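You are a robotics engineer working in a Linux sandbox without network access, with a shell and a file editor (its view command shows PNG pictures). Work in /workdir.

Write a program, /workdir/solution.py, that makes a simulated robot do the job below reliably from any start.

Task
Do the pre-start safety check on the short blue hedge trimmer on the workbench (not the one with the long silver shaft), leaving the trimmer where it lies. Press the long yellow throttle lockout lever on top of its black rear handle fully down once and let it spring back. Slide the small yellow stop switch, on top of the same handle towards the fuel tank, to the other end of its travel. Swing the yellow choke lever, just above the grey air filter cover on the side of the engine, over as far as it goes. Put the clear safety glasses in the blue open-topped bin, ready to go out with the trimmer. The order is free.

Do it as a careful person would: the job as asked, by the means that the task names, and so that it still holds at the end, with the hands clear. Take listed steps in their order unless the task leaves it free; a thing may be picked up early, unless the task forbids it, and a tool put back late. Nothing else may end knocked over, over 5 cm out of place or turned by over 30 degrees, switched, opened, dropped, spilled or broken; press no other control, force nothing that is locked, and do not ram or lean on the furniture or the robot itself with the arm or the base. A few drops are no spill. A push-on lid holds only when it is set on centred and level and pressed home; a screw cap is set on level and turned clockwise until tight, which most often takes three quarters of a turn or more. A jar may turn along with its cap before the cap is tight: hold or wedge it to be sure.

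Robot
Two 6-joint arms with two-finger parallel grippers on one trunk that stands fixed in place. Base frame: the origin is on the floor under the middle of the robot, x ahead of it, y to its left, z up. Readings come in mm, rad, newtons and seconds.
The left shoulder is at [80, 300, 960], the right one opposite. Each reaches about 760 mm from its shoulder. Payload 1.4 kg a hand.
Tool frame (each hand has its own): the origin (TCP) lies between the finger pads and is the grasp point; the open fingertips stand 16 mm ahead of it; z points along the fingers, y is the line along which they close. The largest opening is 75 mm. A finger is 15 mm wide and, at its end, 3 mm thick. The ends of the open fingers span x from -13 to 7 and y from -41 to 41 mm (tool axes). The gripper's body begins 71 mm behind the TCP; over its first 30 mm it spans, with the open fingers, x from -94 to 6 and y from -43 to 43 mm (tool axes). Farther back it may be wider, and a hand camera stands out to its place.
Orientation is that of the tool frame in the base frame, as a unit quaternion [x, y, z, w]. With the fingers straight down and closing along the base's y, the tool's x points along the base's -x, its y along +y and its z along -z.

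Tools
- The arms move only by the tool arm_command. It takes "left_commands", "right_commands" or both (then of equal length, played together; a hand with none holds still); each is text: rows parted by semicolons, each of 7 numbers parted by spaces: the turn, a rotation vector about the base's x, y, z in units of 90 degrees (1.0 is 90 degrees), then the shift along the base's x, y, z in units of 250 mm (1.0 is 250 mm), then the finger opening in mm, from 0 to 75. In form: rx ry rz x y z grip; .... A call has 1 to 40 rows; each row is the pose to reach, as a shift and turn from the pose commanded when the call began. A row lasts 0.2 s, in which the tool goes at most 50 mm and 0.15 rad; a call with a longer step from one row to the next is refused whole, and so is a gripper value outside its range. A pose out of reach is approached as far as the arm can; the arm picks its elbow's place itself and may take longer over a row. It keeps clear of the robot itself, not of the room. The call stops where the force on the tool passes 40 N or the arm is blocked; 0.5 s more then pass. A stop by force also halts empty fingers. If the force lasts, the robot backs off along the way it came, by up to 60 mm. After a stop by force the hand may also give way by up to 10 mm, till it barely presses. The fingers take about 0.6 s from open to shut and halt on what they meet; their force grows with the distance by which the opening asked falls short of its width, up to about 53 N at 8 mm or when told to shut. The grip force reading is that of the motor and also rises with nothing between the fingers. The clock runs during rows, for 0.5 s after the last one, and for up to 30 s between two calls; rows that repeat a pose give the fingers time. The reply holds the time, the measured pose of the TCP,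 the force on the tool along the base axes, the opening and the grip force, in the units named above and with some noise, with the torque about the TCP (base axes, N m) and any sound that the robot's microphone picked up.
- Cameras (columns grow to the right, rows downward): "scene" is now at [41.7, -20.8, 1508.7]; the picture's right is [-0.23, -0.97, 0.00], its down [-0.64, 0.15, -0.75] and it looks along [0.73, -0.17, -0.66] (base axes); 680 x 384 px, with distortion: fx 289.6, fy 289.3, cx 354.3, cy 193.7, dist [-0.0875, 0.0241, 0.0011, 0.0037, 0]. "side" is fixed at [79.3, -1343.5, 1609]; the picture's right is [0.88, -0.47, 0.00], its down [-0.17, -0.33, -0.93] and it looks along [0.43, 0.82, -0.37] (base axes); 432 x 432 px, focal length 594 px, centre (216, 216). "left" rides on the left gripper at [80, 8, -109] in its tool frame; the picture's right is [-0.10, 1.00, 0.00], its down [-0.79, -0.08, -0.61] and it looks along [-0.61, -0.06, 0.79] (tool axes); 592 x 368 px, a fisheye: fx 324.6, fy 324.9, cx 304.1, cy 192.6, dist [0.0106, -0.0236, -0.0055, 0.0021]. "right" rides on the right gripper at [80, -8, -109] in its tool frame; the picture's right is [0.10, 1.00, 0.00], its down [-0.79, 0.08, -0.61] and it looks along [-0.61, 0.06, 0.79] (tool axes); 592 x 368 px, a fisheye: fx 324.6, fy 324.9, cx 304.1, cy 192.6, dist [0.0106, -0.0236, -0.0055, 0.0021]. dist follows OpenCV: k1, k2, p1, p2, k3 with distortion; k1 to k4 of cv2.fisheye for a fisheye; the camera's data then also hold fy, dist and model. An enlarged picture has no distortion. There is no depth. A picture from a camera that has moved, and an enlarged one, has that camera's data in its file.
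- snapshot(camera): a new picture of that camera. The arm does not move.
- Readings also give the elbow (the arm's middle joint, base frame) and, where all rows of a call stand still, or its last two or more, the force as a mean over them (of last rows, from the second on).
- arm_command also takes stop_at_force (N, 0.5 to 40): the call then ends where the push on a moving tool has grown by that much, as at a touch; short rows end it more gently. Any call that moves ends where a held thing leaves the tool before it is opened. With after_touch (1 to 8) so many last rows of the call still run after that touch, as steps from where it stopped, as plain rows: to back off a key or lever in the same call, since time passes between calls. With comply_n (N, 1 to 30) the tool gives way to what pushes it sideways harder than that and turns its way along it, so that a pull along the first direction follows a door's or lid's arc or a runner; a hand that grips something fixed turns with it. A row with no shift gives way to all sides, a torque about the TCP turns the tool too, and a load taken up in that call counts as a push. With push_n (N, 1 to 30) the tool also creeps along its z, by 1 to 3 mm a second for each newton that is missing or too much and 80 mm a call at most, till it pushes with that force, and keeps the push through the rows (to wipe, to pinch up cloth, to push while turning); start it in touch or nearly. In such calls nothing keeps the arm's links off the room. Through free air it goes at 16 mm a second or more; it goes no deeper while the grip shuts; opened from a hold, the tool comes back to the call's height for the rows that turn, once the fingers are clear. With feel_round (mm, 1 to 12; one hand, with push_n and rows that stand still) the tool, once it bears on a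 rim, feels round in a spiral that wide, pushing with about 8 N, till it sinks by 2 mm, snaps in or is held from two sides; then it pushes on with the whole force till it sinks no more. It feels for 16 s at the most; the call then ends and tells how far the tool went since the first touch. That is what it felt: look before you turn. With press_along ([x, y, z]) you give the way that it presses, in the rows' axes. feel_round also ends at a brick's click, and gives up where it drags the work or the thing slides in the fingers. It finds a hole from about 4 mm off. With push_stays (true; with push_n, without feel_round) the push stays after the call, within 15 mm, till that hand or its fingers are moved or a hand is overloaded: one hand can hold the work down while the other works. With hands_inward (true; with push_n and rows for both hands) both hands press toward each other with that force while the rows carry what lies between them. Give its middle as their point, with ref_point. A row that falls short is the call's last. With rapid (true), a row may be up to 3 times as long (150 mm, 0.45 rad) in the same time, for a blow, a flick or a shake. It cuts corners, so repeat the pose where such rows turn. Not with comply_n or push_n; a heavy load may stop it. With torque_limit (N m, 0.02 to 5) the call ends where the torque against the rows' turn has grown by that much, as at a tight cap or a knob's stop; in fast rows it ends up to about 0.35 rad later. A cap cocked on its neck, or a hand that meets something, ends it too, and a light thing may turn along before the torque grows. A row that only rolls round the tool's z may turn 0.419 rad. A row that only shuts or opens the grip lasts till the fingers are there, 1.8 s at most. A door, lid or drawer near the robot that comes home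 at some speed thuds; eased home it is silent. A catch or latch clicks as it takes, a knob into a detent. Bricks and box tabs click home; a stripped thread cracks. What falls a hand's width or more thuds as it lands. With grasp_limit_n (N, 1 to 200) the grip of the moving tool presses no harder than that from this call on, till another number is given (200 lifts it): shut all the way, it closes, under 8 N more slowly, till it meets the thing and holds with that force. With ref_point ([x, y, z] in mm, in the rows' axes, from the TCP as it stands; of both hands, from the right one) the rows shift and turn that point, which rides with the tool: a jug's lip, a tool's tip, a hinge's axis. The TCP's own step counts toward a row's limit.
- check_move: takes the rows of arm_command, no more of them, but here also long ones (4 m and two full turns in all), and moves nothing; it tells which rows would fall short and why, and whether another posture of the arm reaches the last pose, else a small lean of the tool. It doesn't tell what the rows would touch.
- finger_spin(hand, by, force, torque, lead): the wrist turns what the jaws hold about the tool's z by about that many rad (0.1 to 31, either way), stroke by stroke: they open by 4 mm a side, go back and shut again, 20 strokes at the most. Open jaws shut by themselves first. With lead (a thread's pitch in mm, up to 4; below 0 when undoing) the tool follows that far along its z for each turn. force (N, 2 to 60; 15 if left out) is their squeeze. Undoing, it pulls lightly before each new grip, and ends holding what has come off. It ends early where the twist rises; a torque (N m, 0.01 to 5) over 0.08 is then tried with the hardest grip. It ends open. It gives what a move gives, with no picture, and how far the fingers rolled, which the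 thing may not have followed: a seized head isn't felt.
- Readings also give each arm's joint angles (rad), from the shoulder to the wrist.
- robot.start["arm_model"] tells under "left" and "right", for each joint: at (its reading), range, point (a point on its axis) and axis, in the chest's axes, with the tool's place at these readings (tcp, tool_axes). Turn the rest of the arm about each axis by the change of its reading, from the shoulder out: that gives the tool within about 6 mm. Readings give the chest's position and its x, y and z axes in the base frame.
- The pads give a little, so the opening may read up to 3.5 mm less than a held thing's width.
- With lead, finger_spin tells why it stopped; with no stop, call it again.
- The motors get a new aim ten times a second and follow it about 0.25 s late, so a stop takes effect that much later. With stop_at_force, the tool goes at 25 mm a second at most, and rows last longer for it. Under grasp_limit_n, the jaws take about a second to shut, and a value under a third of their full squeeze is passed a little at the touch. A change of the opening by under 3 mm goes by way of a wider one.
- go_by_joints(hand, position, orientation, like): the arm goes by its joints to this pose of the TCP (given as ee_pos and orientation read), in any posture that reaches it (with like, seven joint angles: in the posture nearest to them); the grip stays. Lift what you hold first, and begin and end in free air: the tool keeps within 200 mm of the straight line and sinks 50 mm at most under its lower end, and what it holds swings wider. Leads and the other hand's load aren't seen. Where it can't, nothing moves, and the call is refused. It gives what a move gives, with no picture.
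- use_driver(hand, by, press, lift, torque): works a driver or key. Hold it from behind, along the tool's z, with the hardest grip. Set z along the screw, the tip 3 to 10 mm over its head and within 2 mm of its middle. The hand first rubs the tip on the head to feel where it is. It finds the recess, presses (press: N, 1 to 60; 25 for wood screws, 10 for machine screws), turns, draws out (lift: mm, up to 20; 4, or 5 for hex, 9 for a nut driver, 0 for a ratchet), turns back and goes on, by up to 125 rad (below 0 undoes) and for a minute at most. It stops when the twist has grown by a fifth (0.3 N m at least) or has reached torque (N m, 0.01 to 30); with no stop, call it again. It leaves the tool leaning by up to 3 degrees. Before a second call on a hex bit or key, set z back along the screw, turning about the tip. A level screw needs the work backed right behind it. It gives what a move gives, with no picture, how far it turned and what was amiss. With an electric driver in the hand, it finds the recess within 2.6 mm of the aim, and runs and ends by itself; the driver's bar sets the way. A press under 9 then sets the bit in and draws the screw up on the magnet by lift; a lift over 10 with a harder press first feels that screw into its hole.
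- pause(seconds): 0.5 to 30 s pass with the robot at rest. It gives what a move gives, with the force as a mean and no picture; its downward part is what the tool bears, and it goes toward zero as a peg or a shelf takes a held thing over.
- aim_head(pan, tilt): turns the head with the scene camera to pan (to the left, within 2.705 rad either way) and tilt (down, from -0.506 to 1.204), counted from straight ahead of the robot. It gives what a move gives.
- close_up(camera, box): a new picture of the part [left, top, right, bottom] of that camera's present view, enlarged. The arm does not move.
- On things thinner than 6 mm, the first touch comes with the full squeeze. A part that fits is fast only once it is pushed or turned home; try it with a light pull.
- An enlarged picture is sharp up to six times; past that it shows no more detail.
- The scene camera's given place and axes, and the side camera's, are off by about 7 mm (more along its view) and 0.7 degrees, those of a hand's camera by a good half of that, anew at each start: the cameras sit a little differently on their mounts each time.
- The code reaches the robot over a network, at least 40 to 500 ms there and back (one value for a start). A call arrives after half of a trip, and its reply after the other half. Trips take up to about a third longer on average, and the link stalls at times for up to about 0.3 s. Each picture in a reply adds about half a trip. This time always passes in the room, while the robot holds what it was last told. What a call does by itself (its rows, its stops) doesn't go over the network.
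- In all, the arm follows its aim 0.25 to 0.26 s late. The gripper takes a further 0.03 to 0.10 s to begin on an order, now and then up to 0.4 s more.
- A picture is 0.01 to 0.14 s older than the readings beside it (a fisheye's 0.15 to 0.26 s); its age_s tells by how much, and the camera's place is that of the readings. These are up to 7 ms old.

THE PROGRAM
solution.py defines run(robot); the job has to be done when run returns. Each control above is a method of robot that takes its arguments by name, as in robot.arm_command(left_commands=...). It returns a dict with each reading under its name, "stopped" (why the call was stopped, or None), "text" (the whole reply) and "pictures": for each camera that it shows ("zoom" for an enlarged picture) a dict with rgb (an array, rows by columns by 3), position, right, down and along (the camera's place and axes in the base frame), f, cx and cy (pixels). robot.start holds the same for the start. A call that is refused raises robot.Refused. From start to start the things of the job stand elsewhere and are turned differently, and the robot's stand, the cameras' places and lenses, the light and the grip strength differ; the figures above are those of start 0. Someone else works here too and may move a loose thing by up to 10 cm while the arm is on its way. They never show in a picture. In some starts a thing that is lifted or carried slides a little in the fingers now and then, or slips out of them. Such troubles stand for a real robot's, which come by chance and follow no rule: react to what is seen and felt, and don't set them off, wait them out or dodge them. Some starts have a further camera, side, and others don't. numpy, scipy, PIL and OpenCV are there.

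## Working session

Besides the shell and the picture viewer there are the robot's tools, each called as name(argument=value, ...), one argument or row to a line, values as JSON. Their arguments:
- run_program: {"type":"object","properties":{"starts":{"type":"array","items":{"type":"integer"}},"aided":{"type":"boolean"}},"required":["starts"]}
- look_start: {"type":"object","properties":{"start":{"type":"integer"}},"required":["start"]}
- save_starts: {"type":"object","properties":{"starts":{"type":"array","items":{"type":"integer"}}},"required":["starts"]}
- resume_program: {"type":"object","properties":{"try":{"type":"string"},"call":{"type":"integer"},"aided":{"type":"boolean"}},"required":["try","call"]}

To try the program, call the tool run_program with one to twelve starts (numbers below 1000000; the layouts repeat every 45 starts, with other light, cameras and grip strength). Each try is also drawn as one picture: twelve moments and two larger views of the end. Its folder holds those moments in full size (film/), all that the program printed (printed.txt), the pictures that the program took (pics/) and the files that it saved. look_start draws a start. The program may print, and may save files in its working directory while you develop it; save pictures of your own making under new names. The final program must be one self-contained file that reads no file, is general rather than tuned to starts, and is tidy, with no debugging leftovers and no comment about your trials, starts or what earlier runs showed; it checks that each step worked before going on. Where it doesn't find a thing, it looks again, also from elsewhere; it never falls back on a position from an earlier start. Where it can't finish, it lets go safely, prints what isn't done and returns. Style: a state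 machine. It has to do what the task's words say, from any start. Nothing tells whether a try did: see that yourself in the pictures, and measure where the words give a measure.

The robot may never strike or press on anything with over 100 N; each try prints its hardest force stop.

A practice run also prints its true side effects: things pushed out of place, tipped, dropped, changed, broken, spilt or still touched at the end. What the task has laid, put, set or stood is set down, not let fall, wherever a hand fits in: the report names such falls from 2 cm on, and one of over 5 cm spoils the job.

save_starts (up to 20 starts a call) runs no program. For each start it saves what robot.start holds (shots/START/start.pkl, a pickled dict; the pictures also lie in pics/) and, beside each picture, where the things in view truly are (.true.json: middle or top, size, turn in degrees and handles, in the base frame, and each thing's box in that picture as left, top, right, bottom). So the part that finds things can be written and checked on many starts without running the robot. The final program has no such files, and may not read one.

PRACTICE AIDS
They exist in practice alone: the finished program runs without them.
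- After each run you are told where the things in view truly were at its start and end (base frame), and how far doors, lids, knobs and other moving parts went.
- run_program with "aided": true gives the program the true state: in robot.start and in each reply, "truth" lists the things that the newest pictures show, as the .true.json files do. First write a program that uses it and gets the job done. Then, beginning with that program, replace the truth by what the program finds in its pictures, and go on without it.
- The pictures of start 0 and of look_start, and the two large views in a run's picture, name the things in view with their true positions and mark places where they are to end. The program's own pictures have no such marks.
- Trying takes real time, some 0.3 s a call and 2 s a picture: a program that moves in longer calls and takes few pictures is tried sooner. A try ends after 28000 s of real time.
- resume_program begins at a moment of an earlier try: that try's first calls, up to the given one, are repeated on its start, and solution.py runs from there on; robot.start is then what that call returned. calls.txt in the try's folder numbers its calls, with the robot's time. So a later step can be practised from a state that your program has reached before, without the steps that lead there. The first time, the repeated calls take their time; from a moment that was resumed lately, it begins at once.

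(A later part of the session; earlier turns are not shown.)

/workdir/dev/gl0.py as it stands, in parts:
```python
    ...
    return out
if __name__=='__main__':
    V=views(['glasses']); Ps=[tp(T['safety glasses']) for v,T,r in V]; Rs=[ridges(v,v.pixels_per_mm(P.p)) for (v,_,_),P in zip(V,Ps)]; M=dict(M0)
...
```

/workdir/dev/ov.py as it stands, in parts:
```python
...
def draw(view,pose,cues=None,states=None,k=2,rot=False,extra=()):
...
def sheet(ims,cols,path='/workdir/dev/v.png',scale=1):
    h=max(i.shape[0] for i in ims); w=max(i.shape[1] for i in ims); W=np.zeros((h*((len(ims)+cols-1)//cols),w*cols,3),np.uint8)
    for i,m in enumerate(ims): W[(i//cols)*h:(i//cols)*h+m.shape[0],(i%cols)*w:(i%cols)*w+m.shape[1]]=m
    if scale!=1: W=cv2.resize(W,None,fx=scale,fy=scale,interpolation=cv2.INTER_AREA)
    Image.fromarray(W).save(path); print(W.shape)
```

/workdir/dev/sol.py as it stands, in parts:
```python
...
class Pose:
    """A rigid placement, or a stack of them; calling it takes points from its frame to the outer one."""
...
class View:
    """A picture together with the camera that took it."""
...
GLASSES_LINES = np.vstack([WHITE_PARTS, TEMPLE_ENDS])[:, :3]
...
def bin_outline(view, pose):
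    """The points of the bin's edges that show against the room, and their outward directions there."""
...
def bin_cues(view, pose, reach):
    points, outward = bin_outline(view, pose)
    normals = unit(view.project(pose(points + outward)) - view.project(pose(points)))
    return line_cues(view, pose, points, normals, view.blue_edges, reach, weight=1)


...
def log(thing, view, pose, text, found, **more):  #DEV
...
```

run_program(
  starts=[2],
  aided=true,
)

```text
start 2: the program ran to its end; ended at 247 s after 144 calls; force stops 0; side effects: parts bin was pushed out of place; trimmer choke was not taken as far as it goes; picture: runs/024_start2/film.png
truly, at the start (base frame, mm): short hedge trimmer throttle lockout lever middle [690.0, 310.0, 1046.0], turned to -0.0 degrees (shut 0.0, open 9.0); short hedge trimmer stop switch middle [690.0, 251.0, 1065.0], slid to -0.0 (shut 0.0, open 11.0); short hedge trimmer choke lever middle [628.0, 39.0, 1065.0], turned to 0.0 degrees (shut 0.0, open 45.0); safety glasses middle [541.0, -123.0, 941.0], turned 93.0 degrees; parts bin middle [599.0, -405.0, 982.0], turned -40.0 degrees; safety glasses left temple middle [510.0, -130.0, 947.0], turned to -0.0 degrees (shut 0.0, open 88.0); safety glasses right temple middle [517.0, -120.0, 947.0], turned to -0.0 degrees (shut 0.0, open 88.0); short hedge trimmer throttle trigger middle [690.0, 272.0, 1012.0], turned to -0.0 degrees (shut 0.0, open 22.0); short hedge trimmer primer bulb middle [632.0, 98.0, 995.0], slid to -0.0 (shut 0.0, open 6.0); short hedge trimmer filter cover knob middle [586.0, 45.0, 1023.0], turned to 0.0 degrees (shut 0.0, open 90.0); short hedge trimmer air filter cover middle [601.0, 45.0, 1024.0], turned to 0.0 degrees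 (shut 0.0, open 100.0); short hedge trimmer fuel cap middle [690.0, 170.0, 1062.0], turned -90.0 degrees; short hedge trimmer starter handle middle [645.0, 135.0, 1123.0], slid to -0.0 (shut 0.0, open 450.0); short hedge trimmer spark plug boot middle [655.0, -30.0, 1036.0], turned to -0.0 degrees (shut 0.0, open 38.0); short hedge trimmer middle [692.0, 126.0, 1024.0], turned -90.0 degrees
truly, at the end (base frame, mm): short hedge trimmer throttle lockout lever middle [690.0, 310.0, 1046.0], turned to -0.0 degrees (shut 0.0, open 9.0); short hedge trimmer stop switch middle [690.0, 240.0, 1067.0], slid to 11.0 (shut 0.0, open 11.0); short hedge trimmer choke lever middle [628.0, 39.0, 1065.0], turned to 0.0 degrees (shut 0.0, open 45.0); safety glasses middle [630.0, -510.0, 945.0], turned 34.0 degrees; parts bin middle [639.0, -474.0, 982.0], turned -46.0 degrees
truly, parts that move: short hedge trimmer throttle lockout lever turns from 0 (shut) to 9 (open) degrees: -0 at the start, -0 to 9 on the way, -0 at the end; short hedge trimmer stop switch slides from 0 (shut) to 11 (open) mm: -0 at the start, -0 to 11 on the way, 11 at the end; short hedge trimmer choke lever turns from 0 (shut) to 45 (open) degrees: 0 at the start, 0 to 14.4 on the way, 0 at the end; safety glasses left temple turns from 0 (shut) to 88 (open) degrees: -0 at the start, -0 to 0.4 on the way, -0 at the end; safety glasses right temple turns from 0 (shut) to 88 (open) degrees: -0 at the start, -0 to 0.2 on the way, 0.2 at the end; short hedge trimmer throttle trigger turns from 0 (shut) to 22 (open) degrees: -0 at the start, -0 to -0 on the way, -0 at the end; short hedge trimmer primer bulb slides from 0 (shut) to 6 (open) mm: -0 at the start, -0 to -0 on the way, -0 at the end; short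 hedge trimmer filter cover knob turns from 0 (shut) to 90 (open) degrees: 0 at the start, 0 to 0 on the way, 0 at the end
ow=1 tilt=2 clear=18 q=[-26, 52, 37, 52, -18, -39]
release [-2.   0.  -1.7]
 L29 b 0.74 j=12/2 tip=[ 31 -62  41] gap=4
[([630.0, -510.0, 960.0], 12, [930.0, 990.0])]
 L30 b 0.93 j=3/2 tip=[ 17 -32 182] gap=16
DONE glasses
lever left 0 12
shift left [-2.1  4.5  3.8]
 L31 t 98/111 j=20/2 tip=[-185  114  186] gap=62 -0.0 -0.0 0.0 -0.0
 L32 t 50/55 j=7/2 tip=[-70 145 108] gap=62 -0.0 -0.0 0.0 -0.0
 L33 t 44/48 j=4/1 tip=[-27 146 110] gap=62 -0.0 -0.0 0.0 -0.0
 L34 t 42/46 j=1/0 tip=[-27 148 111] gap=62 -0.0 -0.0 0.0 -0.0
 L35 t 33/35 j=1/0 tip=[  1 149 112] gap=62 -0.0 -0.0 0.0 -0.0
 L36 t 26/28 j=1/0 tip=[  3 149 107] gap=36 9.0 -0.0 0.0 -0.0
lever 0 0 0 0 0 0 0 0 0 0 0
gap 35.6 0.0
 L37 t 38/41 j=5/1 tip=[-69 145 106] gap=62 -0.0 0.0 0.0 -0.0
lever 10 14 9 4 1 1 0 0 0 0 0
0.1
DONE lever
switch left 0 13
 L38 t 76/80 j=3/2 tip=[-64  68 162] gap=42 -0.0 0.0 0.0 -0.0
 L39 t 48/56 j=5/0 tip=[  3  68 151] gap=42 -0.0 0.0 0.0 -0.0
 L40 t 46/51 j=1/0 tip=[  4  71 153] gap=42 -0.0 0.0 0.0 -0.0
 L41 t 44/49 j=1/0 tip=[  3  73 138] gap=42 -0.0 0.0 0.0 -0.0
gap 18.3
 L42 t 69/73 j=4/0 tip=[-63  68 164] gap=36 -0.0 11.0 0.0 -0.0
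switch 0 0 0 0 0 1 1 2 2 3 5
DONE switch
choke left 0 13
 L43 t 102/110 j=19/2 tip=[-242  -26  220] gap=75 -0.0 11.0 0.0 -0.0
 L44 t 71/76 j=7/1 tip=[-143 -110  172] gap=75 -0.0 11.0 0.0 -0.0
 L45 t 65/72 j=4/0 tip=[ -99 -112  154] gap=75 -0.0 11.0 0.0 -0.0
 L46 t 64/74 j=0/0 tip=[ -99 -108  155] gap=75 -0.0 11.0 0.0 -0.0
 L47 t 60/66 j=0/0 tip=[ -84 -110  147] gap=75 -0.0 11.0 0.0 -0.0
 L48 t 56/62 j=0/0 tip=[ -69 -110  147] gap=75 -0.0 11.0 0.0 -0.0
 L49 t 62/71 j=2/0 tip=[-86 -62 147] gap=75 -0.0 11.0 12.5 -0.0
choke 4 6 10 13 13 9 7 5 4 3 2
0.36666666666666664
 L50 t 68/72 j=4/0 tip=[-140 -112  158] gap=75 -0.0 11.0 0.0 -0.0
choke 10 12 11 10 9 8 8 7 6 5 3
TROUBLE the choke did not go all the way
 L51 t 115/120 [678 165 914] 0 -0.0 11.0 0.0
choke left 0 12
 L52 t 102/110 j=19/2 tip=[-243  -30  216] gap=75 -0.0 11.0 0.0 -0.0
 L53 t 70/76 j=7/1 tip=[-139 -108  172] gap=75 -0.0 11.0 0.0 -0.0
 L54 t 64/75 j=4/0 tip=[ -99 -111  155] gap=75 -0.0 11.0 0.0 -0.0
 L55 t 60/65 j=1/0 tip=[ -83 -111  146] gap=75 -0.0 11.0 0.0 -0.0
 L56 t 56/60 j=1/0 tip=[ -69 -111  147] gap=75 -0.0 11.0 0.0 -0.0
 L57 t 62/70 j=2/0 tip=[-87 -61 148] gap=75 -0.0 11.0 14.4 -0.0
choke 2 4 5 10 11 12 9 7 5 5 3
0.4666666666666667
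 L58 t 61/70 j=4/0 tip=[-136 -111  158] gap=75 -0.0 11.0 0.0 -0.0
choke 11 12 10 10 9 8 7 6 6 5 3
TROUBLE the choke did not go all the way
['choke']
```

```bash
cd /workdir && head -48 runs/024_start2/printed.txt | cut -c1-200
```

```text
 L0 t 119/122 [678 165 914] 0 -0.0 -0.0 0.0
 L1 b 0.82 [ 593 -410  919] -39
 L2 g 0.95 [ 535 -128  915] 94
 L3 g 0.96 [ 535 -129  914] 93
shift right [ 5.7  1.7 -3.1]
plan 1187 10 [4, 4, 6, 4, 10, 19] x=-44 lean=0 q=[7, 32, 76, 44, -35, -46] -> fall=-1 low=2 tilt=7 clear=15 q=[-24, 39, 64, 44, -35, -50]
 L4 g 0.85 j=10/3 tip=[-88  27  72] gap=24
 L5 g 0.85 j=4/1 tip=[-65  -1  42] gap=24
 L6 g 0.84 j=1/0 tip=[-60   1  43] gap=24
 L7 g 0.82 j=2/0 tip=[-39 -11  20] gap=24
gap 4.8
 L8 g 0.67 j=2/6 tip=[-38 -12  20] gap=5
replan 0 x=-44 lean=0 q=[-1, 39, 62, 58, 40, 55] -> fall=-0 low=2 tilt=6 clear=15 q=[-24, 40, 63, 44, -35, -49]
 L9 g 0.60 j=2/2 tip=[-39 -12  19] gap=5
 L10 b 0.22 LOST j=28/6 tip=[ -1 -48 139] gap=5
TROUBLE the bin was not recognised from the hand
 L11 t 114/118 [677 165 915] 0 -0.0 -0.0 0.0
 L12 b 0.90 [ 632 -479  921] -46
 L13 g 0.93 [ 538 -122  914] 84
 L14 g 0.93 [ 540 -122  912] 83
plan 864 8 [4, 4, 2, 7, 16, 28] x=-29 lean=0 q=[9, 34, 71, 46, -36, -48] -> fall=-0 low=2 tilt=12 clear=15 q=[-28, 57, 34, 51, -34, -49]
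 L15 g 0.78 j=10/3 tip=[-78   6  65] gap=24
 L16 g 0.67 j=2/2 tip=[-46 -12  42] gap=24
 L17 g 0.69 j=8/2 tip=[-29 -19  20] gap=24
 L18 g 0.60 j=8/3 tip=[-15 -19  24] gap=24
   err [-0.8  2.  -1.4]
   err [ 0.4 -2.   0.2]
   err [ 0.2  1.4 -2.4]
 L19 g 0.67 j=1/1 tip=[-22 -18  21] gap=24
   err [ 0.5 -1.9 -1.3]
 L20 g 0.61 j=1/1 tip=[-24 -15  20] gap=24
gap 4.4
 L21 g 0.88 j=5/5 tip=[-24 -16  14] gap=4
replan 0 x=-29 lean=0 q=[-11, 56, 34, 62, 30, 42] -> fall=-1 low=2 tilt=11 clear=17 q=[-27, 57, 32, 54, -26, -43]
 L22 g 0.67 j=2/4 tip=[-26 -15  13] gap=4
 L23 b 0.75 j=8/4 tip=[ 25 -55 157] gap=4
solution.py:1459: RuntimeWarning: invalid value encountered in cast
  return f"x={hand.p[0]:.0f} lean={lean:.0f} q={arm.posture_at(G @ hand).round().astype(int).tolist()} -> fall={rel(load(GLASSES_MIDDLE))[2] - 28:.0f} low={pts[:, 2].min() - 3:.0f} tilt={np.degrees(np
replan 0 x=-31 lean=0 q=[-10, -9223372036854775808, -9223372036854775808, -9223372036854775808, 32, 45] -> fall=-0 low=2 tilt=9 clear=17 q=[-25, 53, 40, 46, -22, -39]
 L24 g 0.65 j=3/0 tip=[-24 -16  15] gap=4
 L25 b 0.70 j=5/1 tip=[ 31 -37  95] gap=4
replan 0 x=-30 lean=0 q=[-10, -9223372036854775808, -9223372036854775808, -9223372036854775808, 31, 45] -> fall=-0 low=2 tilt=8 clear=14 q=[-26, 51, 45, 41, -23, -35]
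 L26 g 0.26 LOST j=4/2 tip=[-21 -16  12] gap=4
 L27 g held 0.64 j=28/13 tip=[-33 -15  41] gap=4
 L28 b 0.53 j=10/2 tip=[ 42 -31  36] gap=4
replan 2 x=-37 lean=0 q=[-9, -9223372036854775808, -9223372036854775808, -9223372036854775808, 34, 43] -> fall=1 low=1 tilt=2 clear=18 q=[-26, 52, 37, 52, -18, -39]
release [-2.   0.  -1.7]
 L29 b 0.74 j=12/2 tip=[ 31 -62  41] gap=4
```

View /workdir/runs/024_start2/film.png

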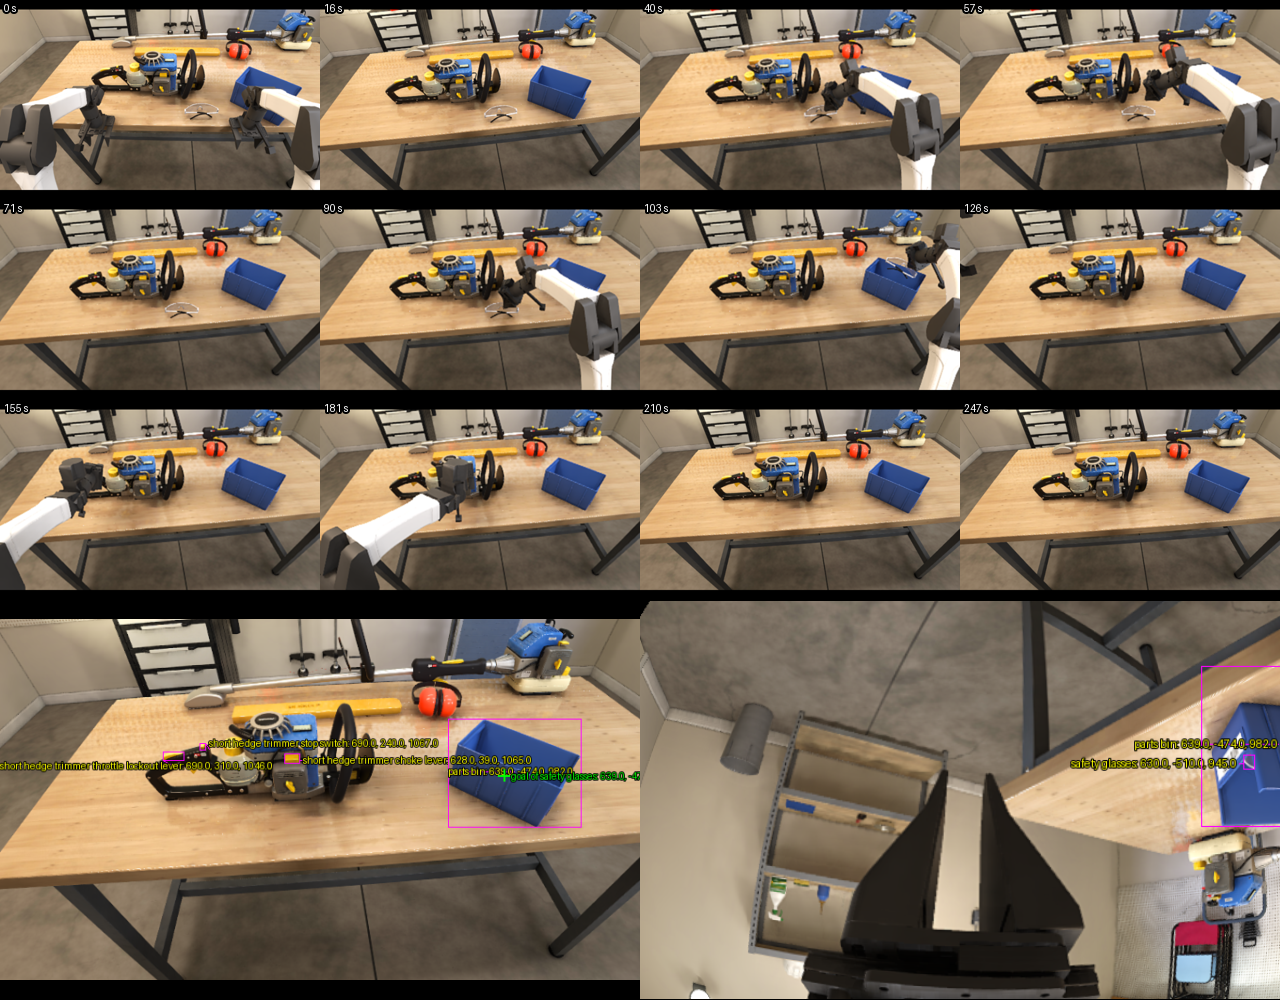

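```bash
cd /workdir/dev && cat > lg.py <<'E'
from ov import *
import pickle,sys
def load(run):
    L=[]
    with open(f'/workdir/runs/{run}/log.pkl','rb') as f:
        while True:
            try: L.append(pickle.load(f))
            except EOFError: break
    if isinstance(L[0],list): L=L[0]
    for d in L:
        v=View.__new__(View); v.__dict__.update(d['view']); v.rgb=v.rgb.astype(np.float32); d['v']=v; d['P']=Pose(*d['pose']); d['T']=d['tool'] and Pose(*d['tool'])
        d['tr']={t['name'].replace('short hedge trimmer ',''):t for t in d.get('truth') or [] if isinstance(t,dict)}
    return L
def picture(d,k=1,P=None):
    v=d['v']; P=P or d['P']; n=d.get('name','trimmer')
    if n=='trimmer': im=draw(v,P,None,d['states'],k=k)
    elif n=='bin': im=draw(v,P,bin_cues(v,P,4),k=k,extra=[(P(bin_outline(v,P)[0]),(255,0,0))])
    else: im=draw(v,P,k=k,extra=[(P(GLASSES_LINES),(255,0,0))])
    b=cv2.resize(v.blind,None,fx=k,fy=k); im[cv2.morphologyEx(b,cv2.MORPH_GRADIENT,np.ones((2,2)))>0]=(0,255,255)
    return im[::-1,::-1].copy() if v.fisheye else im
if __name__=='__main__':
    L=load(sys.argv[1]); ims=[]
    for i in map(int,sys.argv[2:]):
        im=picture(L[i]); cv2.putText(im,str(i),(5,20),0,.7,(255,255,0),2); ims.append(im)
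    sheet(ims,3)
E
python3 - <<'E'
from lg import *
L=load('024_start2')
for i,d in enumerate(L[:31]): print(i,d['name'],[(d['tr'][k]['centre'],d['tr'][k]['yaw'],d['tr'][k]['tilt']) if k in d['tr'] else None for k in('parts bin','safety glasses')])
E
python3 lg.py 024_start2 4 7 8 10 17 18 23 26 27 28 29 30; head -30 ../runs/024_start2/calls.txt | tr '\n' ';'; ls ../runs/024_start2/film
```

```text
0 trimmer [([599.0, -405.0, 982.0], -40.0, 0), ([541.0, -123.0, 941.0], 93.0, 0)]
1 bin [([599.0, -405.0, 982.0], -40.0, 0), ([541.0, -123.0, 941.0], 93.0, 0)]
2 glasses [([599.0, -405.0, 982.0], -40.0, 0), ([541.0, -123.0, 941.0], 93.0, 0)]
3 glasses [([599.0, -405.0, 982.0], -40.0, 0), ([541.0, -123.0, 941.0], 93.0, 0)]
4 glasses [([599.0, -405.0, 982.0], -40.0, 0), ([541.0, -123.0, 941.0], 93.0, 0)]
5 glasses [([599.0, -405.0, 982.0], -40.0, 0), ([541.0, -123.0, 941.0], 93.0, 0)]
6 glasses [([599.0, -405.0, 982.0], -40.0, 0), ([541.0, -123.0, 941.0], 93.0, 0)]
7 glasses [([599.0, -405.0, 982.0], -40.0, 0), ([541.0, -123.0, 941.0], 93.0, 0)]
8 glasses [([599.0, -405.0, 982.0], -40.0, 0), ([542.0, -122.0, 994.0], 87.0, 6)]
9 glasses [([639.0, -474.0, 982.0], -46.0, 0), ([584.0, -414.0, 1078.0], 60.0, 22)]
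10 bin [([639.0, -474.0, 982.0], -46.0, 0), ([584.0, -414.0, 1078.0], 60.0, 22)]
11 trimmer [([639.0, -474.0, 982.0], -46.0, 0), ([543.0, -117.0, 941.0], 84.0, 0)]
12 bin [([639.0, -474.0, 982.0], -46.0, 0), ([543.0, -117.0, 941.0], 84.0, 0)]
13 glasses [([639.0, -474.0, 982.0], -46.0, 0), ([543.0, -117.0, 941.0], 84.0, 0)]
14 glasses [([639.0, -474.0, 982.0], -46.0, 0), ([543.0, -117.0, 941.0], 84.0, 0)]
15 glasses [([639.0, -474.0, 982.0], -46.0, 0), ([543.0, -117.0, 941.0], 84.0, 0)]
16 glasses [([639.0, -474.0, 982.0], -46.0, 0), ([543.0, -117.0, 941.0], 84.0, 0)]
17 glasses [([639.0, -474.0, 982.0], -46.0, 0), ([543.0, -117.0, 941.0], 84.0, 0)]
18 glasses [([639.0, -474.0, 982.0], -46.0, 0), ([543.0, -117.0, 941.0], 84.0, 0)]
19 glasses [([639.0, -474.0, 982.0], -46.0, 0), ([543.0, -117.0, 941.0], 84.0, 0)]
20 glasses [([639.0, -474.0, 982.0], -46.0, 0), ([543.0, -117.0, 941.0], 84.0, 0)]
21 glasses [([639.0, -474.0, 982.0], -46.0, 0), ([541.0, -115.0, 989.0], 78.0, 7)]
22 glasses [([639.0, -474.0, 982.0], -46.0, 0), ([625.0, -498.0, 1076.0], 41.0, 22)]
23 bin [([639.0, -474.0, 982.0], -46.0, 0), ([625.0, -498.0, 1076.0], 41.0, 22)]
24 glasses [([639.0, -474.0, 982.0], -46.0, 0), ([645.0, -494.0, 1014.0], 36.0, 18)]
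25 bin [([639.0, -474.0, 982.0], -46.0, 0), ([645.0, -494.0, 1014.0], 36.0, 18)]
26 glasses [([639.0, -474.0, 982.0], -46.0, 0), ([649.0, -494.0, 953.0], 34.0, 11)]
27 glasses [([639.0, -474.0, 982.0], -46.0, 0), ([649.0, -494.0, 953.0], 34.0, 11)]
28 bin [([639.0, -474.0, 982.0], -46.0, 0), ([649.0, -494.0, 953.0], 34.0, 11)]
29 bin [([639.0, -474.0, 982.0], -46.0, 0), ([630.0, -510.0, 960.0], 33.0, 12)]
30 bin [([639.0, -474.0, 982.0], -46.0, 0), ([630.0, -510.0, 945.0], 34.0, 0)]
(1472, 1776, 3)
1 1.9 s arm_command;2 3.9 s arm_command;3 5.6 s arm_command;4 7.8 s arm_command;5 10.9 s arm_command;6 14.1 s arm_command;7 15.5 s aim_head;8 15.8 s snapshot;9 16.6 s close_up;10 17.8 s close_up;11 18.4 s close_up;12 20.4 s close_up;13 21.8 s arm_command;14 26.1 s arm_command;15 26.4 s close_up;16 33.4 s arm_command;17 33.7 s snapshot;18 35.7 s arm_command;19 36.0 s snapshot;20 37.4 s arm_command;21 37.7 s snapshot;22 39.6 s arm_command;23 39.9 s snapshot;24 42.8 s arm_command;25 44.4 s arm_command;26 44.8 s snapshot;27 48.0 s arm_command;28 48.4 s snapshot;29 51.2 s arm_command;30 53.1 s arm_command;00_0s.png
01_16s.png
02_40s.png
03_57s.png
04_71s.png
05_90s.png
06_103s.png
07_126s.png
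08_155s.png
09_181s.png
10_210s.png
11_247s.png
```

View /workdir/dev/v.png

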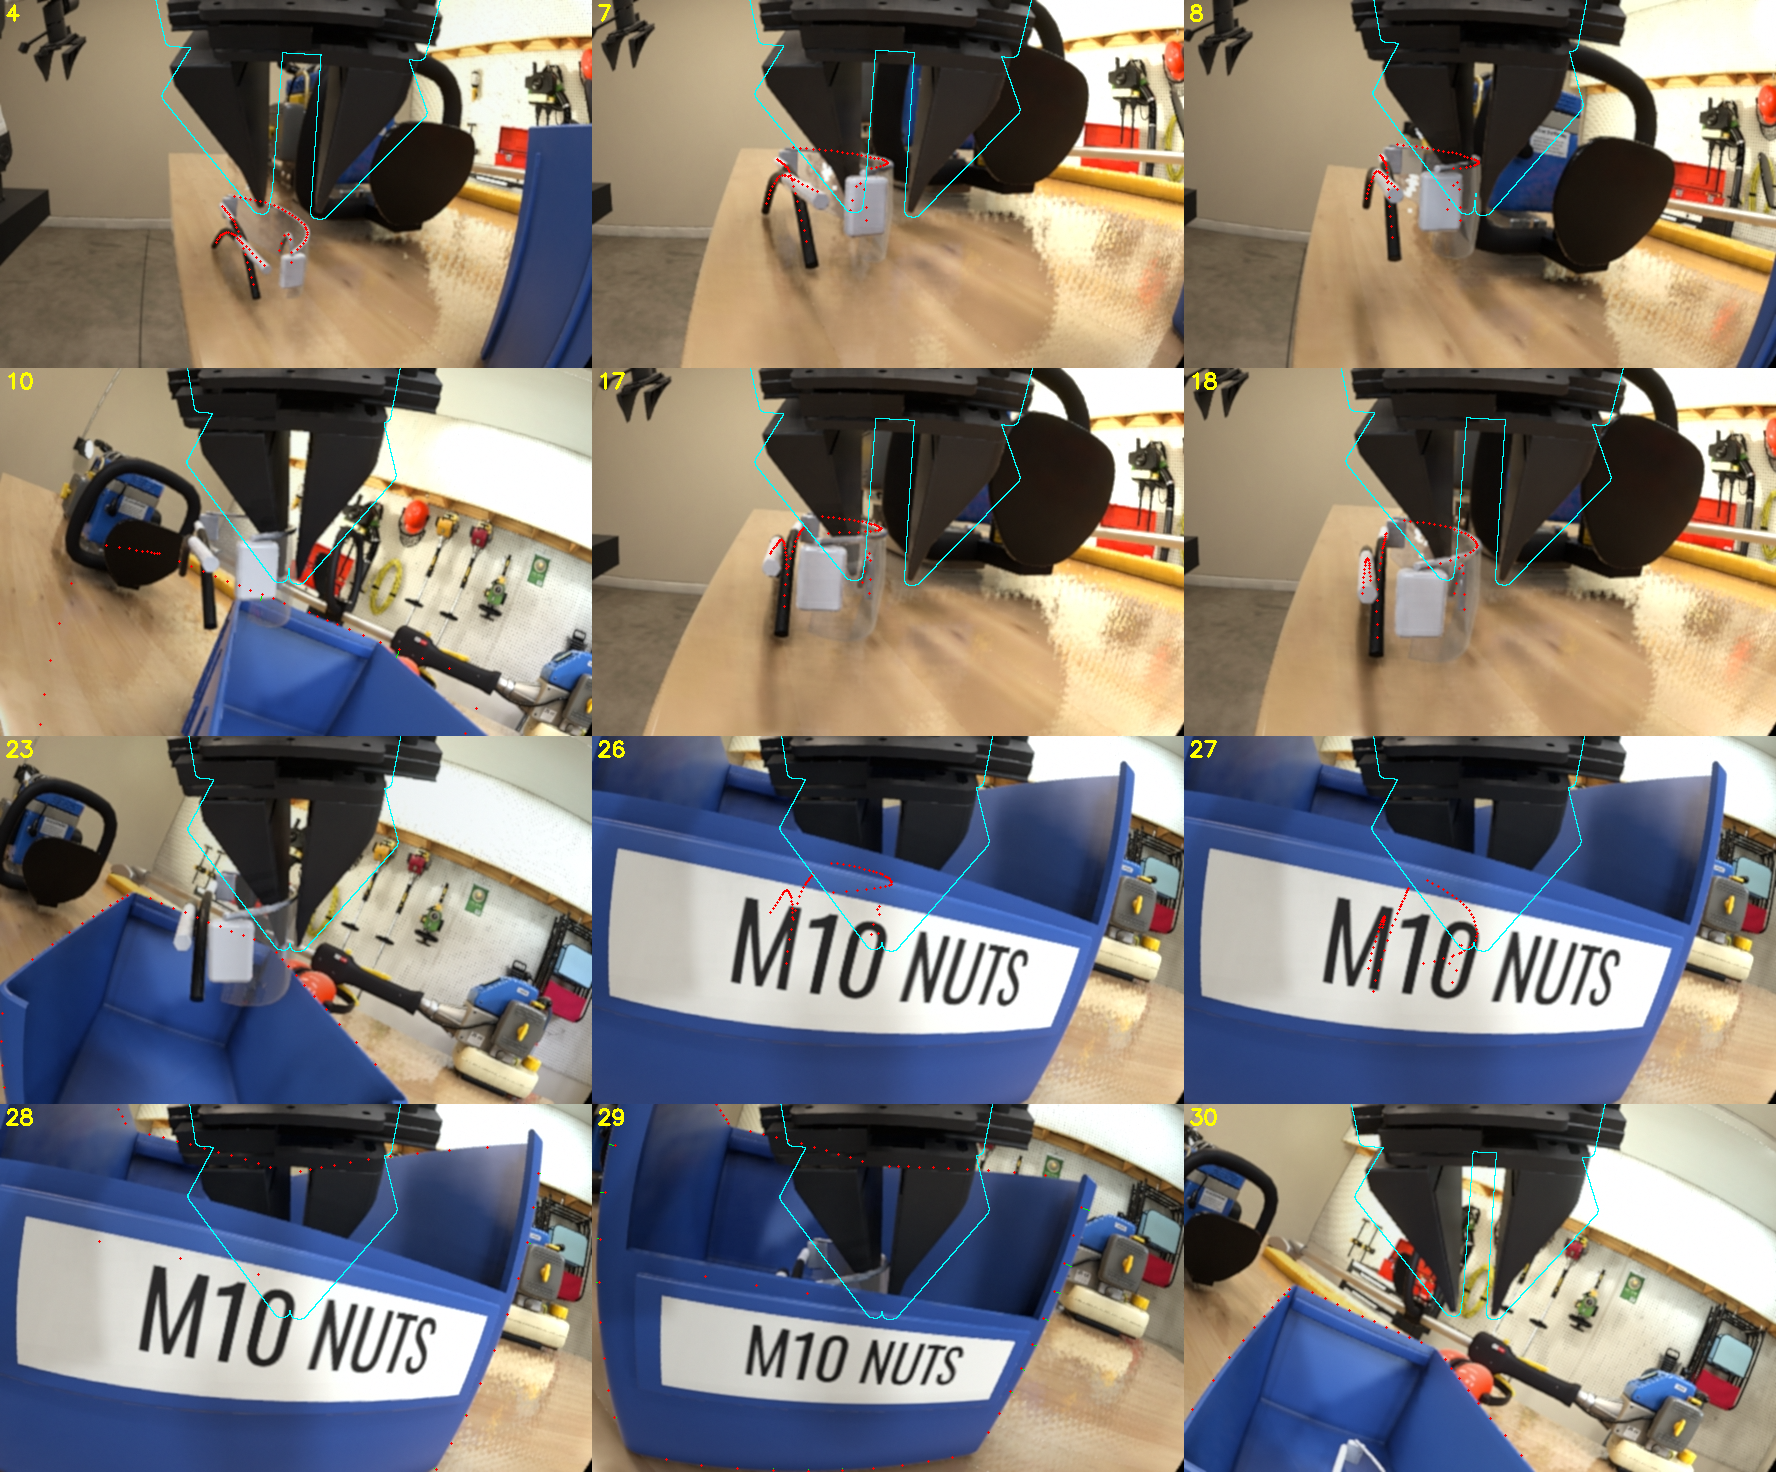

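```bash
cd /workdir/dev; wc -l src/*; cat build.sh; cat src/10_geom.py src/15_fit.py
```

```text
  229 src/10_geom.py
  130 src/15_fit.py
   96 src/20_trimmer.py
  103 src/25_things.py
  239 src/30_arm.py
  167 src/35_find.py
  107 src/38_plan.py
   38 src/39_controls.py
  342 src/50_job.py
   17 src/90_dev.py
 1468 total
#!/bin/bash
# usage: build.sh [experiment.py]  (keeps #DEV lines)   |   build.sh final
cd /workdir/dev
if [ "$1" = final ]; then cat src/*.py | grep -v '#DEV' > ../solution.py
else cat src/*.py $1 > ../solution.py; fi
cat src/*.py > sol.py
python3 -m py_compile ../solution.py
import collections
import functools
import itertools

import cv2
import numpy as np
from scipy.interpolate import CubicSpline
from scipy.spatial.transform import Rotation

UP = np.array([0.0, 0.0, 1.0])
BENCH_Z = 920.0


class Trouble(Exception):
    """A step could not be carried out."""


# ---------------------------------------------------------------- geometry

def vec(*values):
    return np.array(values, float)


def norm(v):
    return np.linalg.norm(v, axis=-1)


def unit(v):
    return v / np.maximum(norm(v), 1e-9)[..., None]


def rotation(rotvec):
    return cv2.Rodrigues(np.asarray(rotvec, float))[0]


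def rotvec_of(matrix):
    return Rotation.from_matrix(matrix).as_rotvec()


def turn(axis, degrees):
    """The matrix of a turn about an axis; a stack of them for an array of angles."""
    cross = np.cross(np.eye(3), np.eye(3)["xyz".index(axis)])
    angle = np.radians(degrees)[..., None, None]
    return np.eye(3) + np.sin(angle) * cross + (1 - np.cos(angle)) * (cross @ cross)


def apply(matrices, vectors):
    return np.einsum("...ij,...j->...i", matrices, vectors)


def orthonormal(matrix):
    u, _, vt = np.linalg.svd(np.asarray(matrix, float))
    return u @ vt


def bearing(v):
    return np.degrees(np.arctan2(v[..., 1], v[..., 0]))


def tool_axes(heading, dip, roll=0.0):
    """Fingers pointing along `heading`, `dip` below level; at roll 0 the camera hangs below."""
    return turn("z", heading) @ turn("y", 90 + dip) @ turn("z", roll)


class Pose:
    """A rigid placement, or a stack of them; calling it takes points from its frame to the outer one."""

    def __init__(self, axes, origin):
        self.R = np.asarray(axes, float)
        self.p = np.asarray(origin, float)

    def __call__(self, points):
        points = np.asarray(points, float)
        return points @ self.R.swapaxes(-1, -2) + (self.p if points.ndim == 1 else self.p[..., None, :])

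    def __matmul__(self, other):
        return Pose(self.R @ other.R, apply(self.R, other.p) + self.p)

    def __getitem__(self, index):
        return Pose(self.R[index], self.p[index])

    def local(self, points):
        return (np.asarray(points, float) - self.p) @ self.R

    def inverse(self):
        return Pose(self.R.T, -self.p @ self.R)

    def shifted(self, shift):
        return Pose(self.R, self.p + shift)

    def backed(self, distance):
        return self.shifted(-distance * self.R[..., 2])

    def turned(self, matrix, about):
        return Pose(matrix @ self.R, about + matrix @ (self.p - about))

    @property
    def yaw(self):
        return bearing(self.R[:, 0])


def box_corners(centre, half, tilt=0.0):
    signs = np.array(list(itertools.product((-1, 1), repeat=3)))
    return signs * half @ turn("x", tilt).T + centre


def box_distance(points, boxes):
    """Signed distance from each point to the nearest of the boxes [x0, x1, y0, y1, z0, z1]."""
    nearest, coordinates = np.inf, np.moveaxis(points, -1, 0)
    for box in boxes:
        out = [np.maximum(low - c, c - high) for c, (low, high) in zip(coordinates, box.reshape(3, 2))]
        apart = np.sqrt(sum(np.maximum(o, 0) ** 2 for o in out))
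        nearest = np.minimum(nearest, apart + np.minimum(np.maximum.reduce(out), 0))
    return nearest


def behind_boxes(eye, points, boxes):
    """Which of the points the boxes hide from the eye."""
    ray = (points - eye)[:, None, :] + 1e-9
    a, b = (boxes[:, 0::2] - eye) / ray, (boxes[:, 1::2] - eye) / ray
    enter, leave = np.minimum(a, b).max(-1), np.maximum(a, b).min(-1)
    return ((enter < leave) & (enter > 0) & (enter < 1)).any(-1)


# ---------------------------------------------------------------- pictures

class View:
    """A picture together with the camera that took it."""

    def __init__(self, picture):
        self.rgb = np.asarray(picture["rgb"], np.float32)
        self.size = np.array(self.rgb.shape[1::-1])
        self.eye = np.array(picture["position"], float)
        self.axes = orthonormal([picture["right"], picture["down"], picture["along"]])
        self.focal = vec(picture["f"], picture.get("fy", picture["f"]))
        self.centre = vec(picture["cx"], picture["cy"])
        self.fisheye = picture.get("model") == "fisheye"
        self.dist = np.array(picture.get("dist", np.zeros(5)), float)
        self.blind = np.zeros(self.rgb.shape[:2], np.uint8)

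    def yellow_edges(self):
        return edge_rating((self.rgb[..., :2].min(-1) - self.rgb[..., 2]) / 12, yellowness(self.rgb))

    def blue_edges(self):
        return edge_rating((self.rgb[..., 2] - self.rgb[..., 0]) / 12, blueness(self.rgb))

    def project(self, points):
        x, y, z = np.moveaxis((np.asarray(points, float) - self.eye) @ self.axes.T, -1, 0)
        if self.fisheye:
            r = np.hypot(x, y) + 1e-9
            angle = np.arctan2(r, z)
            scale = angle * np.polyval([*self.dist[3::-1], 1], np.minimum(angle, 1.3) ** 2) / r
            u, v = x * scale, y * scale
        else:
            k1, k2, p1, p2, k3 = self.dist
            x, y = (np.clip(c / np.maximum(z, 1e-3), -3, 3) for c in (x, y))
            r2 = x * x + y * y
            radial = np.polyval([k3, k2, k1, 1], np.minimum(r2, 3))
            u = x * radial + 2 * p1 * x * y + p2 * (r2 + 2 * x * x)
            v = y * radial + p1 * (r2 + 2 * y * y) + 2 * p2 * x * y
        return np.stack([u, v], -1) * self.focal + self.centre

    def rays(self, pixels):
        flat = ((np.asarray(pixels, float) - self.centre) / self.focal).reshape(-1, 1, 2)
        undistort = cv2.fisheye.undistortPoints if self.fisheye else cv2.undistortPoints
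        flat = undistort(flat, np.eye(3), self.dist).reshape(-1, 2)
        return unit(np.c_[flat, np.ones(len(flat))] @ self.axes)

    def on_level(self, pixels, z):
        """Where the rays through the pixels meet the level plane at height z."""
        rays = self.rays(pixels)
        return self.eye + rays * ((z - self.eye[2]) / np.minimum(rays[:, 2], -1e-3))[:, None]

    def facing(self, point):
        """The camera's axes, turned to look at the point."""
        along = unit(point - self.eye)
        right = unit(np.cross(self.axes[1], along))
        return np.array([right, np.cross(along, right), along])

    def pixels_per_mm(self, points):
        offset = np.asarray(points, float) - self.eye
        return self.focal[0] / (norm(offset) if self.fisheye else np.abs(offset @ self.axes[2]))

    def shows(self, pixels, margin=2):
        inside = ((pixels >= margin) & (pixels <= self.size - 1 - margin)).all(-1)
        return inside & (sample(self.blind, pixels, cv2.INTER_NEAREST) == 0)


def sample(image, pixels, how=cv2.INTER_LINEAR):
    """The image's values at an array of pixel positions; zero outside it."""
    shape, count = pixels.shape[:-1], pixels[..., 0].size
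    grid = np.zeros(((count // 1000 + 1) * 1000, 2), np.float32)
    grid[:count] = pixels.reshape(-1, 2)
    values = cv2.remap(image, grid.reshape(-1, 1000, 2), None, how)
    return values.reshape(-1, *image.shape[2:])[:count].reshape(shape + image.shape[2:])


def ramp(values, low, high):
    return np.clip((values - low) / (high - low), 0, 1).astype(np.float32)


def blur(image, sigma):
    return cv2.GaussianBlur(image, (0, 0), sigma)


def yellowness(rgb):
    r, g, b = np.moveaxis(rgb, -1, 0)
    return ramp((np.minimum(r, g) - b) / (g + 12), 0.42, 0.6) * ramp(g / (r + 5), 0.5, 0.6)


def blueness(rgb):
    r, _, b = np.moveaxis(rgb, -1, 0)
    return ramp((b - r) / (b + 15), 0.12, 0.3)


def darkness(rgb):
    value = rgb.max(-1)
    return ramp(value / np.percentile(value, 80), 0.4, 0.22)


def peak_of(scores):
    """The (column, row) of the highest score, to a fraction of a cell, or None at the border."""
    row, col = np.unravel_index(scores.argmax(), scores.shape)
    if not (0 < row < scores.shape[0] - 1 and 0 < col < scores.shape[1] - 1):
        return None
    lines = scores[row, col - 1:col + 2], scores[row - 1:row + 2, col]
    return vec(col, row) + [0.5 * (a - c) / min(a - 2 * b + c, -1e-9) for a, b, c in lines]


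# ---------------------------------------------------------------- fitting models to pictures
#
# A "mark" is (image, points): the image is high where those points of a thing should show.
# A "cue" is a row [x, y, z, nu, nv, place, weight]: this point of the thing was seen at that
# place along the picture's direction (nu, nv).

def grid_of(*axes):
    return np.stack(np.meshgrid(*axes, indexing="ij"), -1).reshape(-1, len(axes))


def span(reach, step):
    return np.arange(-(reach // step), reach // step + 0.5) * step


def best_match(view, marks, pose, shifts, yaws=(0,)):
    """Tries the pose with every shift and yaw; returns the best one and its score (up to 1)."""
    best, top = pose, -np.inf
    for yaw in yaws:
        turned = Pose(turn("z", yaw) @ pose.R, pose.p)
        scores = 0
        for image, points in marks:
            pixels = view.project(turned(points) + shifts[:, None])
            scores += np.where(view.shows(pixels), sample(image, pixels), 0.2).mean(1) / len(marks)
        if scores.max() > top:
            best, top = turned.shifted(shifts[scores.argmax()]), scores.max()
    return best, top


def search_bench(view, marks, pose, shifts, yaws, step):
    """As best_match, then closing in on the best placement from a grid `step` mm wide."""
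    pose, score = best_match(view, marks, pose, shifts, yaws)
    for size in (step / 2, step / 5):
        shifts = grid_of(span(3 * size, size), span(3 * size, size), [0])
        pose, score = best_match(view, marks, pose, shifts, span(3, 1) * size / step * 5)
    return pose, score


def outline(view, pose, corners, spacing=2.5):
    """Points on the silhouette of a convex part, with their outward directions in the picture."""
    pixels = view.project(pose(corners))
    hull = cv2.convexHull(pixels.astype(np.float32), returnPoints=False).ravel()
    starts, ends = corners[hull], corners[np.roll(hull, -1)]
    lengths = norm(pixels[np.roll(hull, -1)] - pixels[hull]) / view.pixels_per_mm(pose(starts))
    along = np.arange(spacing / 2, lengths.sum(), spacing)
    side = np.searchsorted(np.cumsum(lengths), along)
    share = 1 - (np.cumsum(lengths)[side] - along) / lengths[side]
    points = starts[side] + (ends - starts)[side] * share[:, None]
    return points, across(view, pose, points, unit(ends - starts)[side])


def across(view, pose, points, tangents):
    step = unit(view.project(pose(points + tangents)) - view.project(pose(points)))
    return step[:, ::-1] * [1, -1]


def line_cues(view, pose, points, normals, respond, reach, swell=0.0, weight=0.5):
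    """Looks along each normal for the peak of `respond`, which rates profiles of the picture."""
    if not len(points):
        return np.zeros((0, 7))
    scale = view.pixels_per_mm(pose(points))
    centres = view.project(pose(points)) + normals * (swell * scale)[:, None]
    pitch = max(0.5, np.median(scale) / 4)
    steps = span(reach * np.median(scale) + 7 * pitch, pitch)
    pixels = centres[:, None] + steps[:, None] * normals[:, None]
    rating = respond(pixels) * view.shows(pixels)
    rating = (rating * np.exp(-0.4 * (steps / steps[-1]) ** 2))[:, 5:-5]
    peak = rating[:, 1:-1].argmax(1)
    before, at, after = (rating[np.arange(len(peak)), peak + i] for i in range(3))
    found = (at > 1) & (at >= np.maximum(before, after))
    offset = steps[6 + peak] + pitch * 0.5 * (before - after) / np.minimum(before - 2 * at + after, -1e-6)
    place = (view.project(pose(points)) * normals).sum(1) + offset
    return np.c_[points, normals, place, np.full(len(place), weight)][found]


def edge_rating(strength, presence):
    """Rates the steps on a profile where a colour ends."""
    def respond(pixels):
        level, there = sample(strength, pixels), sample(presence, pixels)
        drop = np.roll(level, 2, 1) - np.roll(level, -2, 1)
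        return drop * (np.roll(there, 5, 1) - np.roll(there, -5, 1) > 0.4)
    return respond


def disc_cues(view, pose, discs, reach):
    """Finds bright or dark discs [x, y, z, radius, sign] that face along the thing's -x."""
    shade, cues = np.log(view.rgb[..., 1] + 10), []
    for *centre, radius, sign in discs:
        if not view.shows(view.project(pose(centre)), 8) or unit(centre - pose.local(view.eye))[0] < 0.55:
            continue
        inner, outer = span(1.7 * radius, 1 / 3), span(1.7 * radius + reach + 0.7, 1 / 3)
        patch = grid_of([0], outer, outer).reshape(len(outer), len(outer), 3)
        patch = sample(shade, np.clip(view.project(pose(centre + patch)), 0, view.size - 1))
        disc = sign * np.clip(2 * (radius - np.hypot(inner, inner[:, None])), -1, 1)
        scores = cv2.matchTemplate(patch, disc.astype(np.float32), cv2.TM_CCOEFF_NORMED)
        peak = peak_of(scores)
        if peak is not None and scores.max() > 0.68:
            dz, dy = (peak - (len(scores) - 1) / 2) / 3
            u, v = view.project(pose(centre + vec(0, dy, dz)))
            cues += [[*centre, 1, 0, u, 2.5], [*centre, 0, 1, v, 2.5]]
    return np.reshape(cues, (-1, 7))


def misfit(view, pose, cues):
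    """How far each cue lies from the model, in mm."""
    points = pose(cues[:, :3])
    return ((view.project(points) * cues[:, 3:5]).sum(1) - cues[:, 5]) / view.pixels_per_mm(points)


def refine(view, pose, find_cues, reaches, pivot, slack):
    """Fits the pose to the picture, letting it go by about `slack` (mm, degrees) about the pivot.

    Returns the pose and the cues that agree with it."""
    spread = np.repeat([slack[0], np.radians(slack[1])], 3)

    def moved(change):
        return pose.turned(rotation(change[3:] * spread[3:]), pivot).shifted(change[:3] * spread[:3])

    change = np.zeros(6)
    for reach in reaches:
        cues = find_cues(view, moved(change), reach)
        if len(cues) < 6:
            return pose, cues[:0]
        for width in reach * vec(1, 0.5, 0.3, 0.25, 0.25):
            errors = misfit(view, moved(change), cues)
            slope = np.stack([misfit(view, moved(change + 0.01 * e), cues) - errors for e in np.eye(6)], 1) * 100
            weights = (cues[:, 6] / max(0.5, reach / 4)) ** 2 / (1 + (errors / width) ** 2) ** 2
            change -= np.linalg.solve(slope.T * weights @ slope + np.eye(6), slope.T * weights @ errors + change)
    return moved(change), cues[np.abs(misfit(view, moved(change), cues)) < reaches[-1] / 2]
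```

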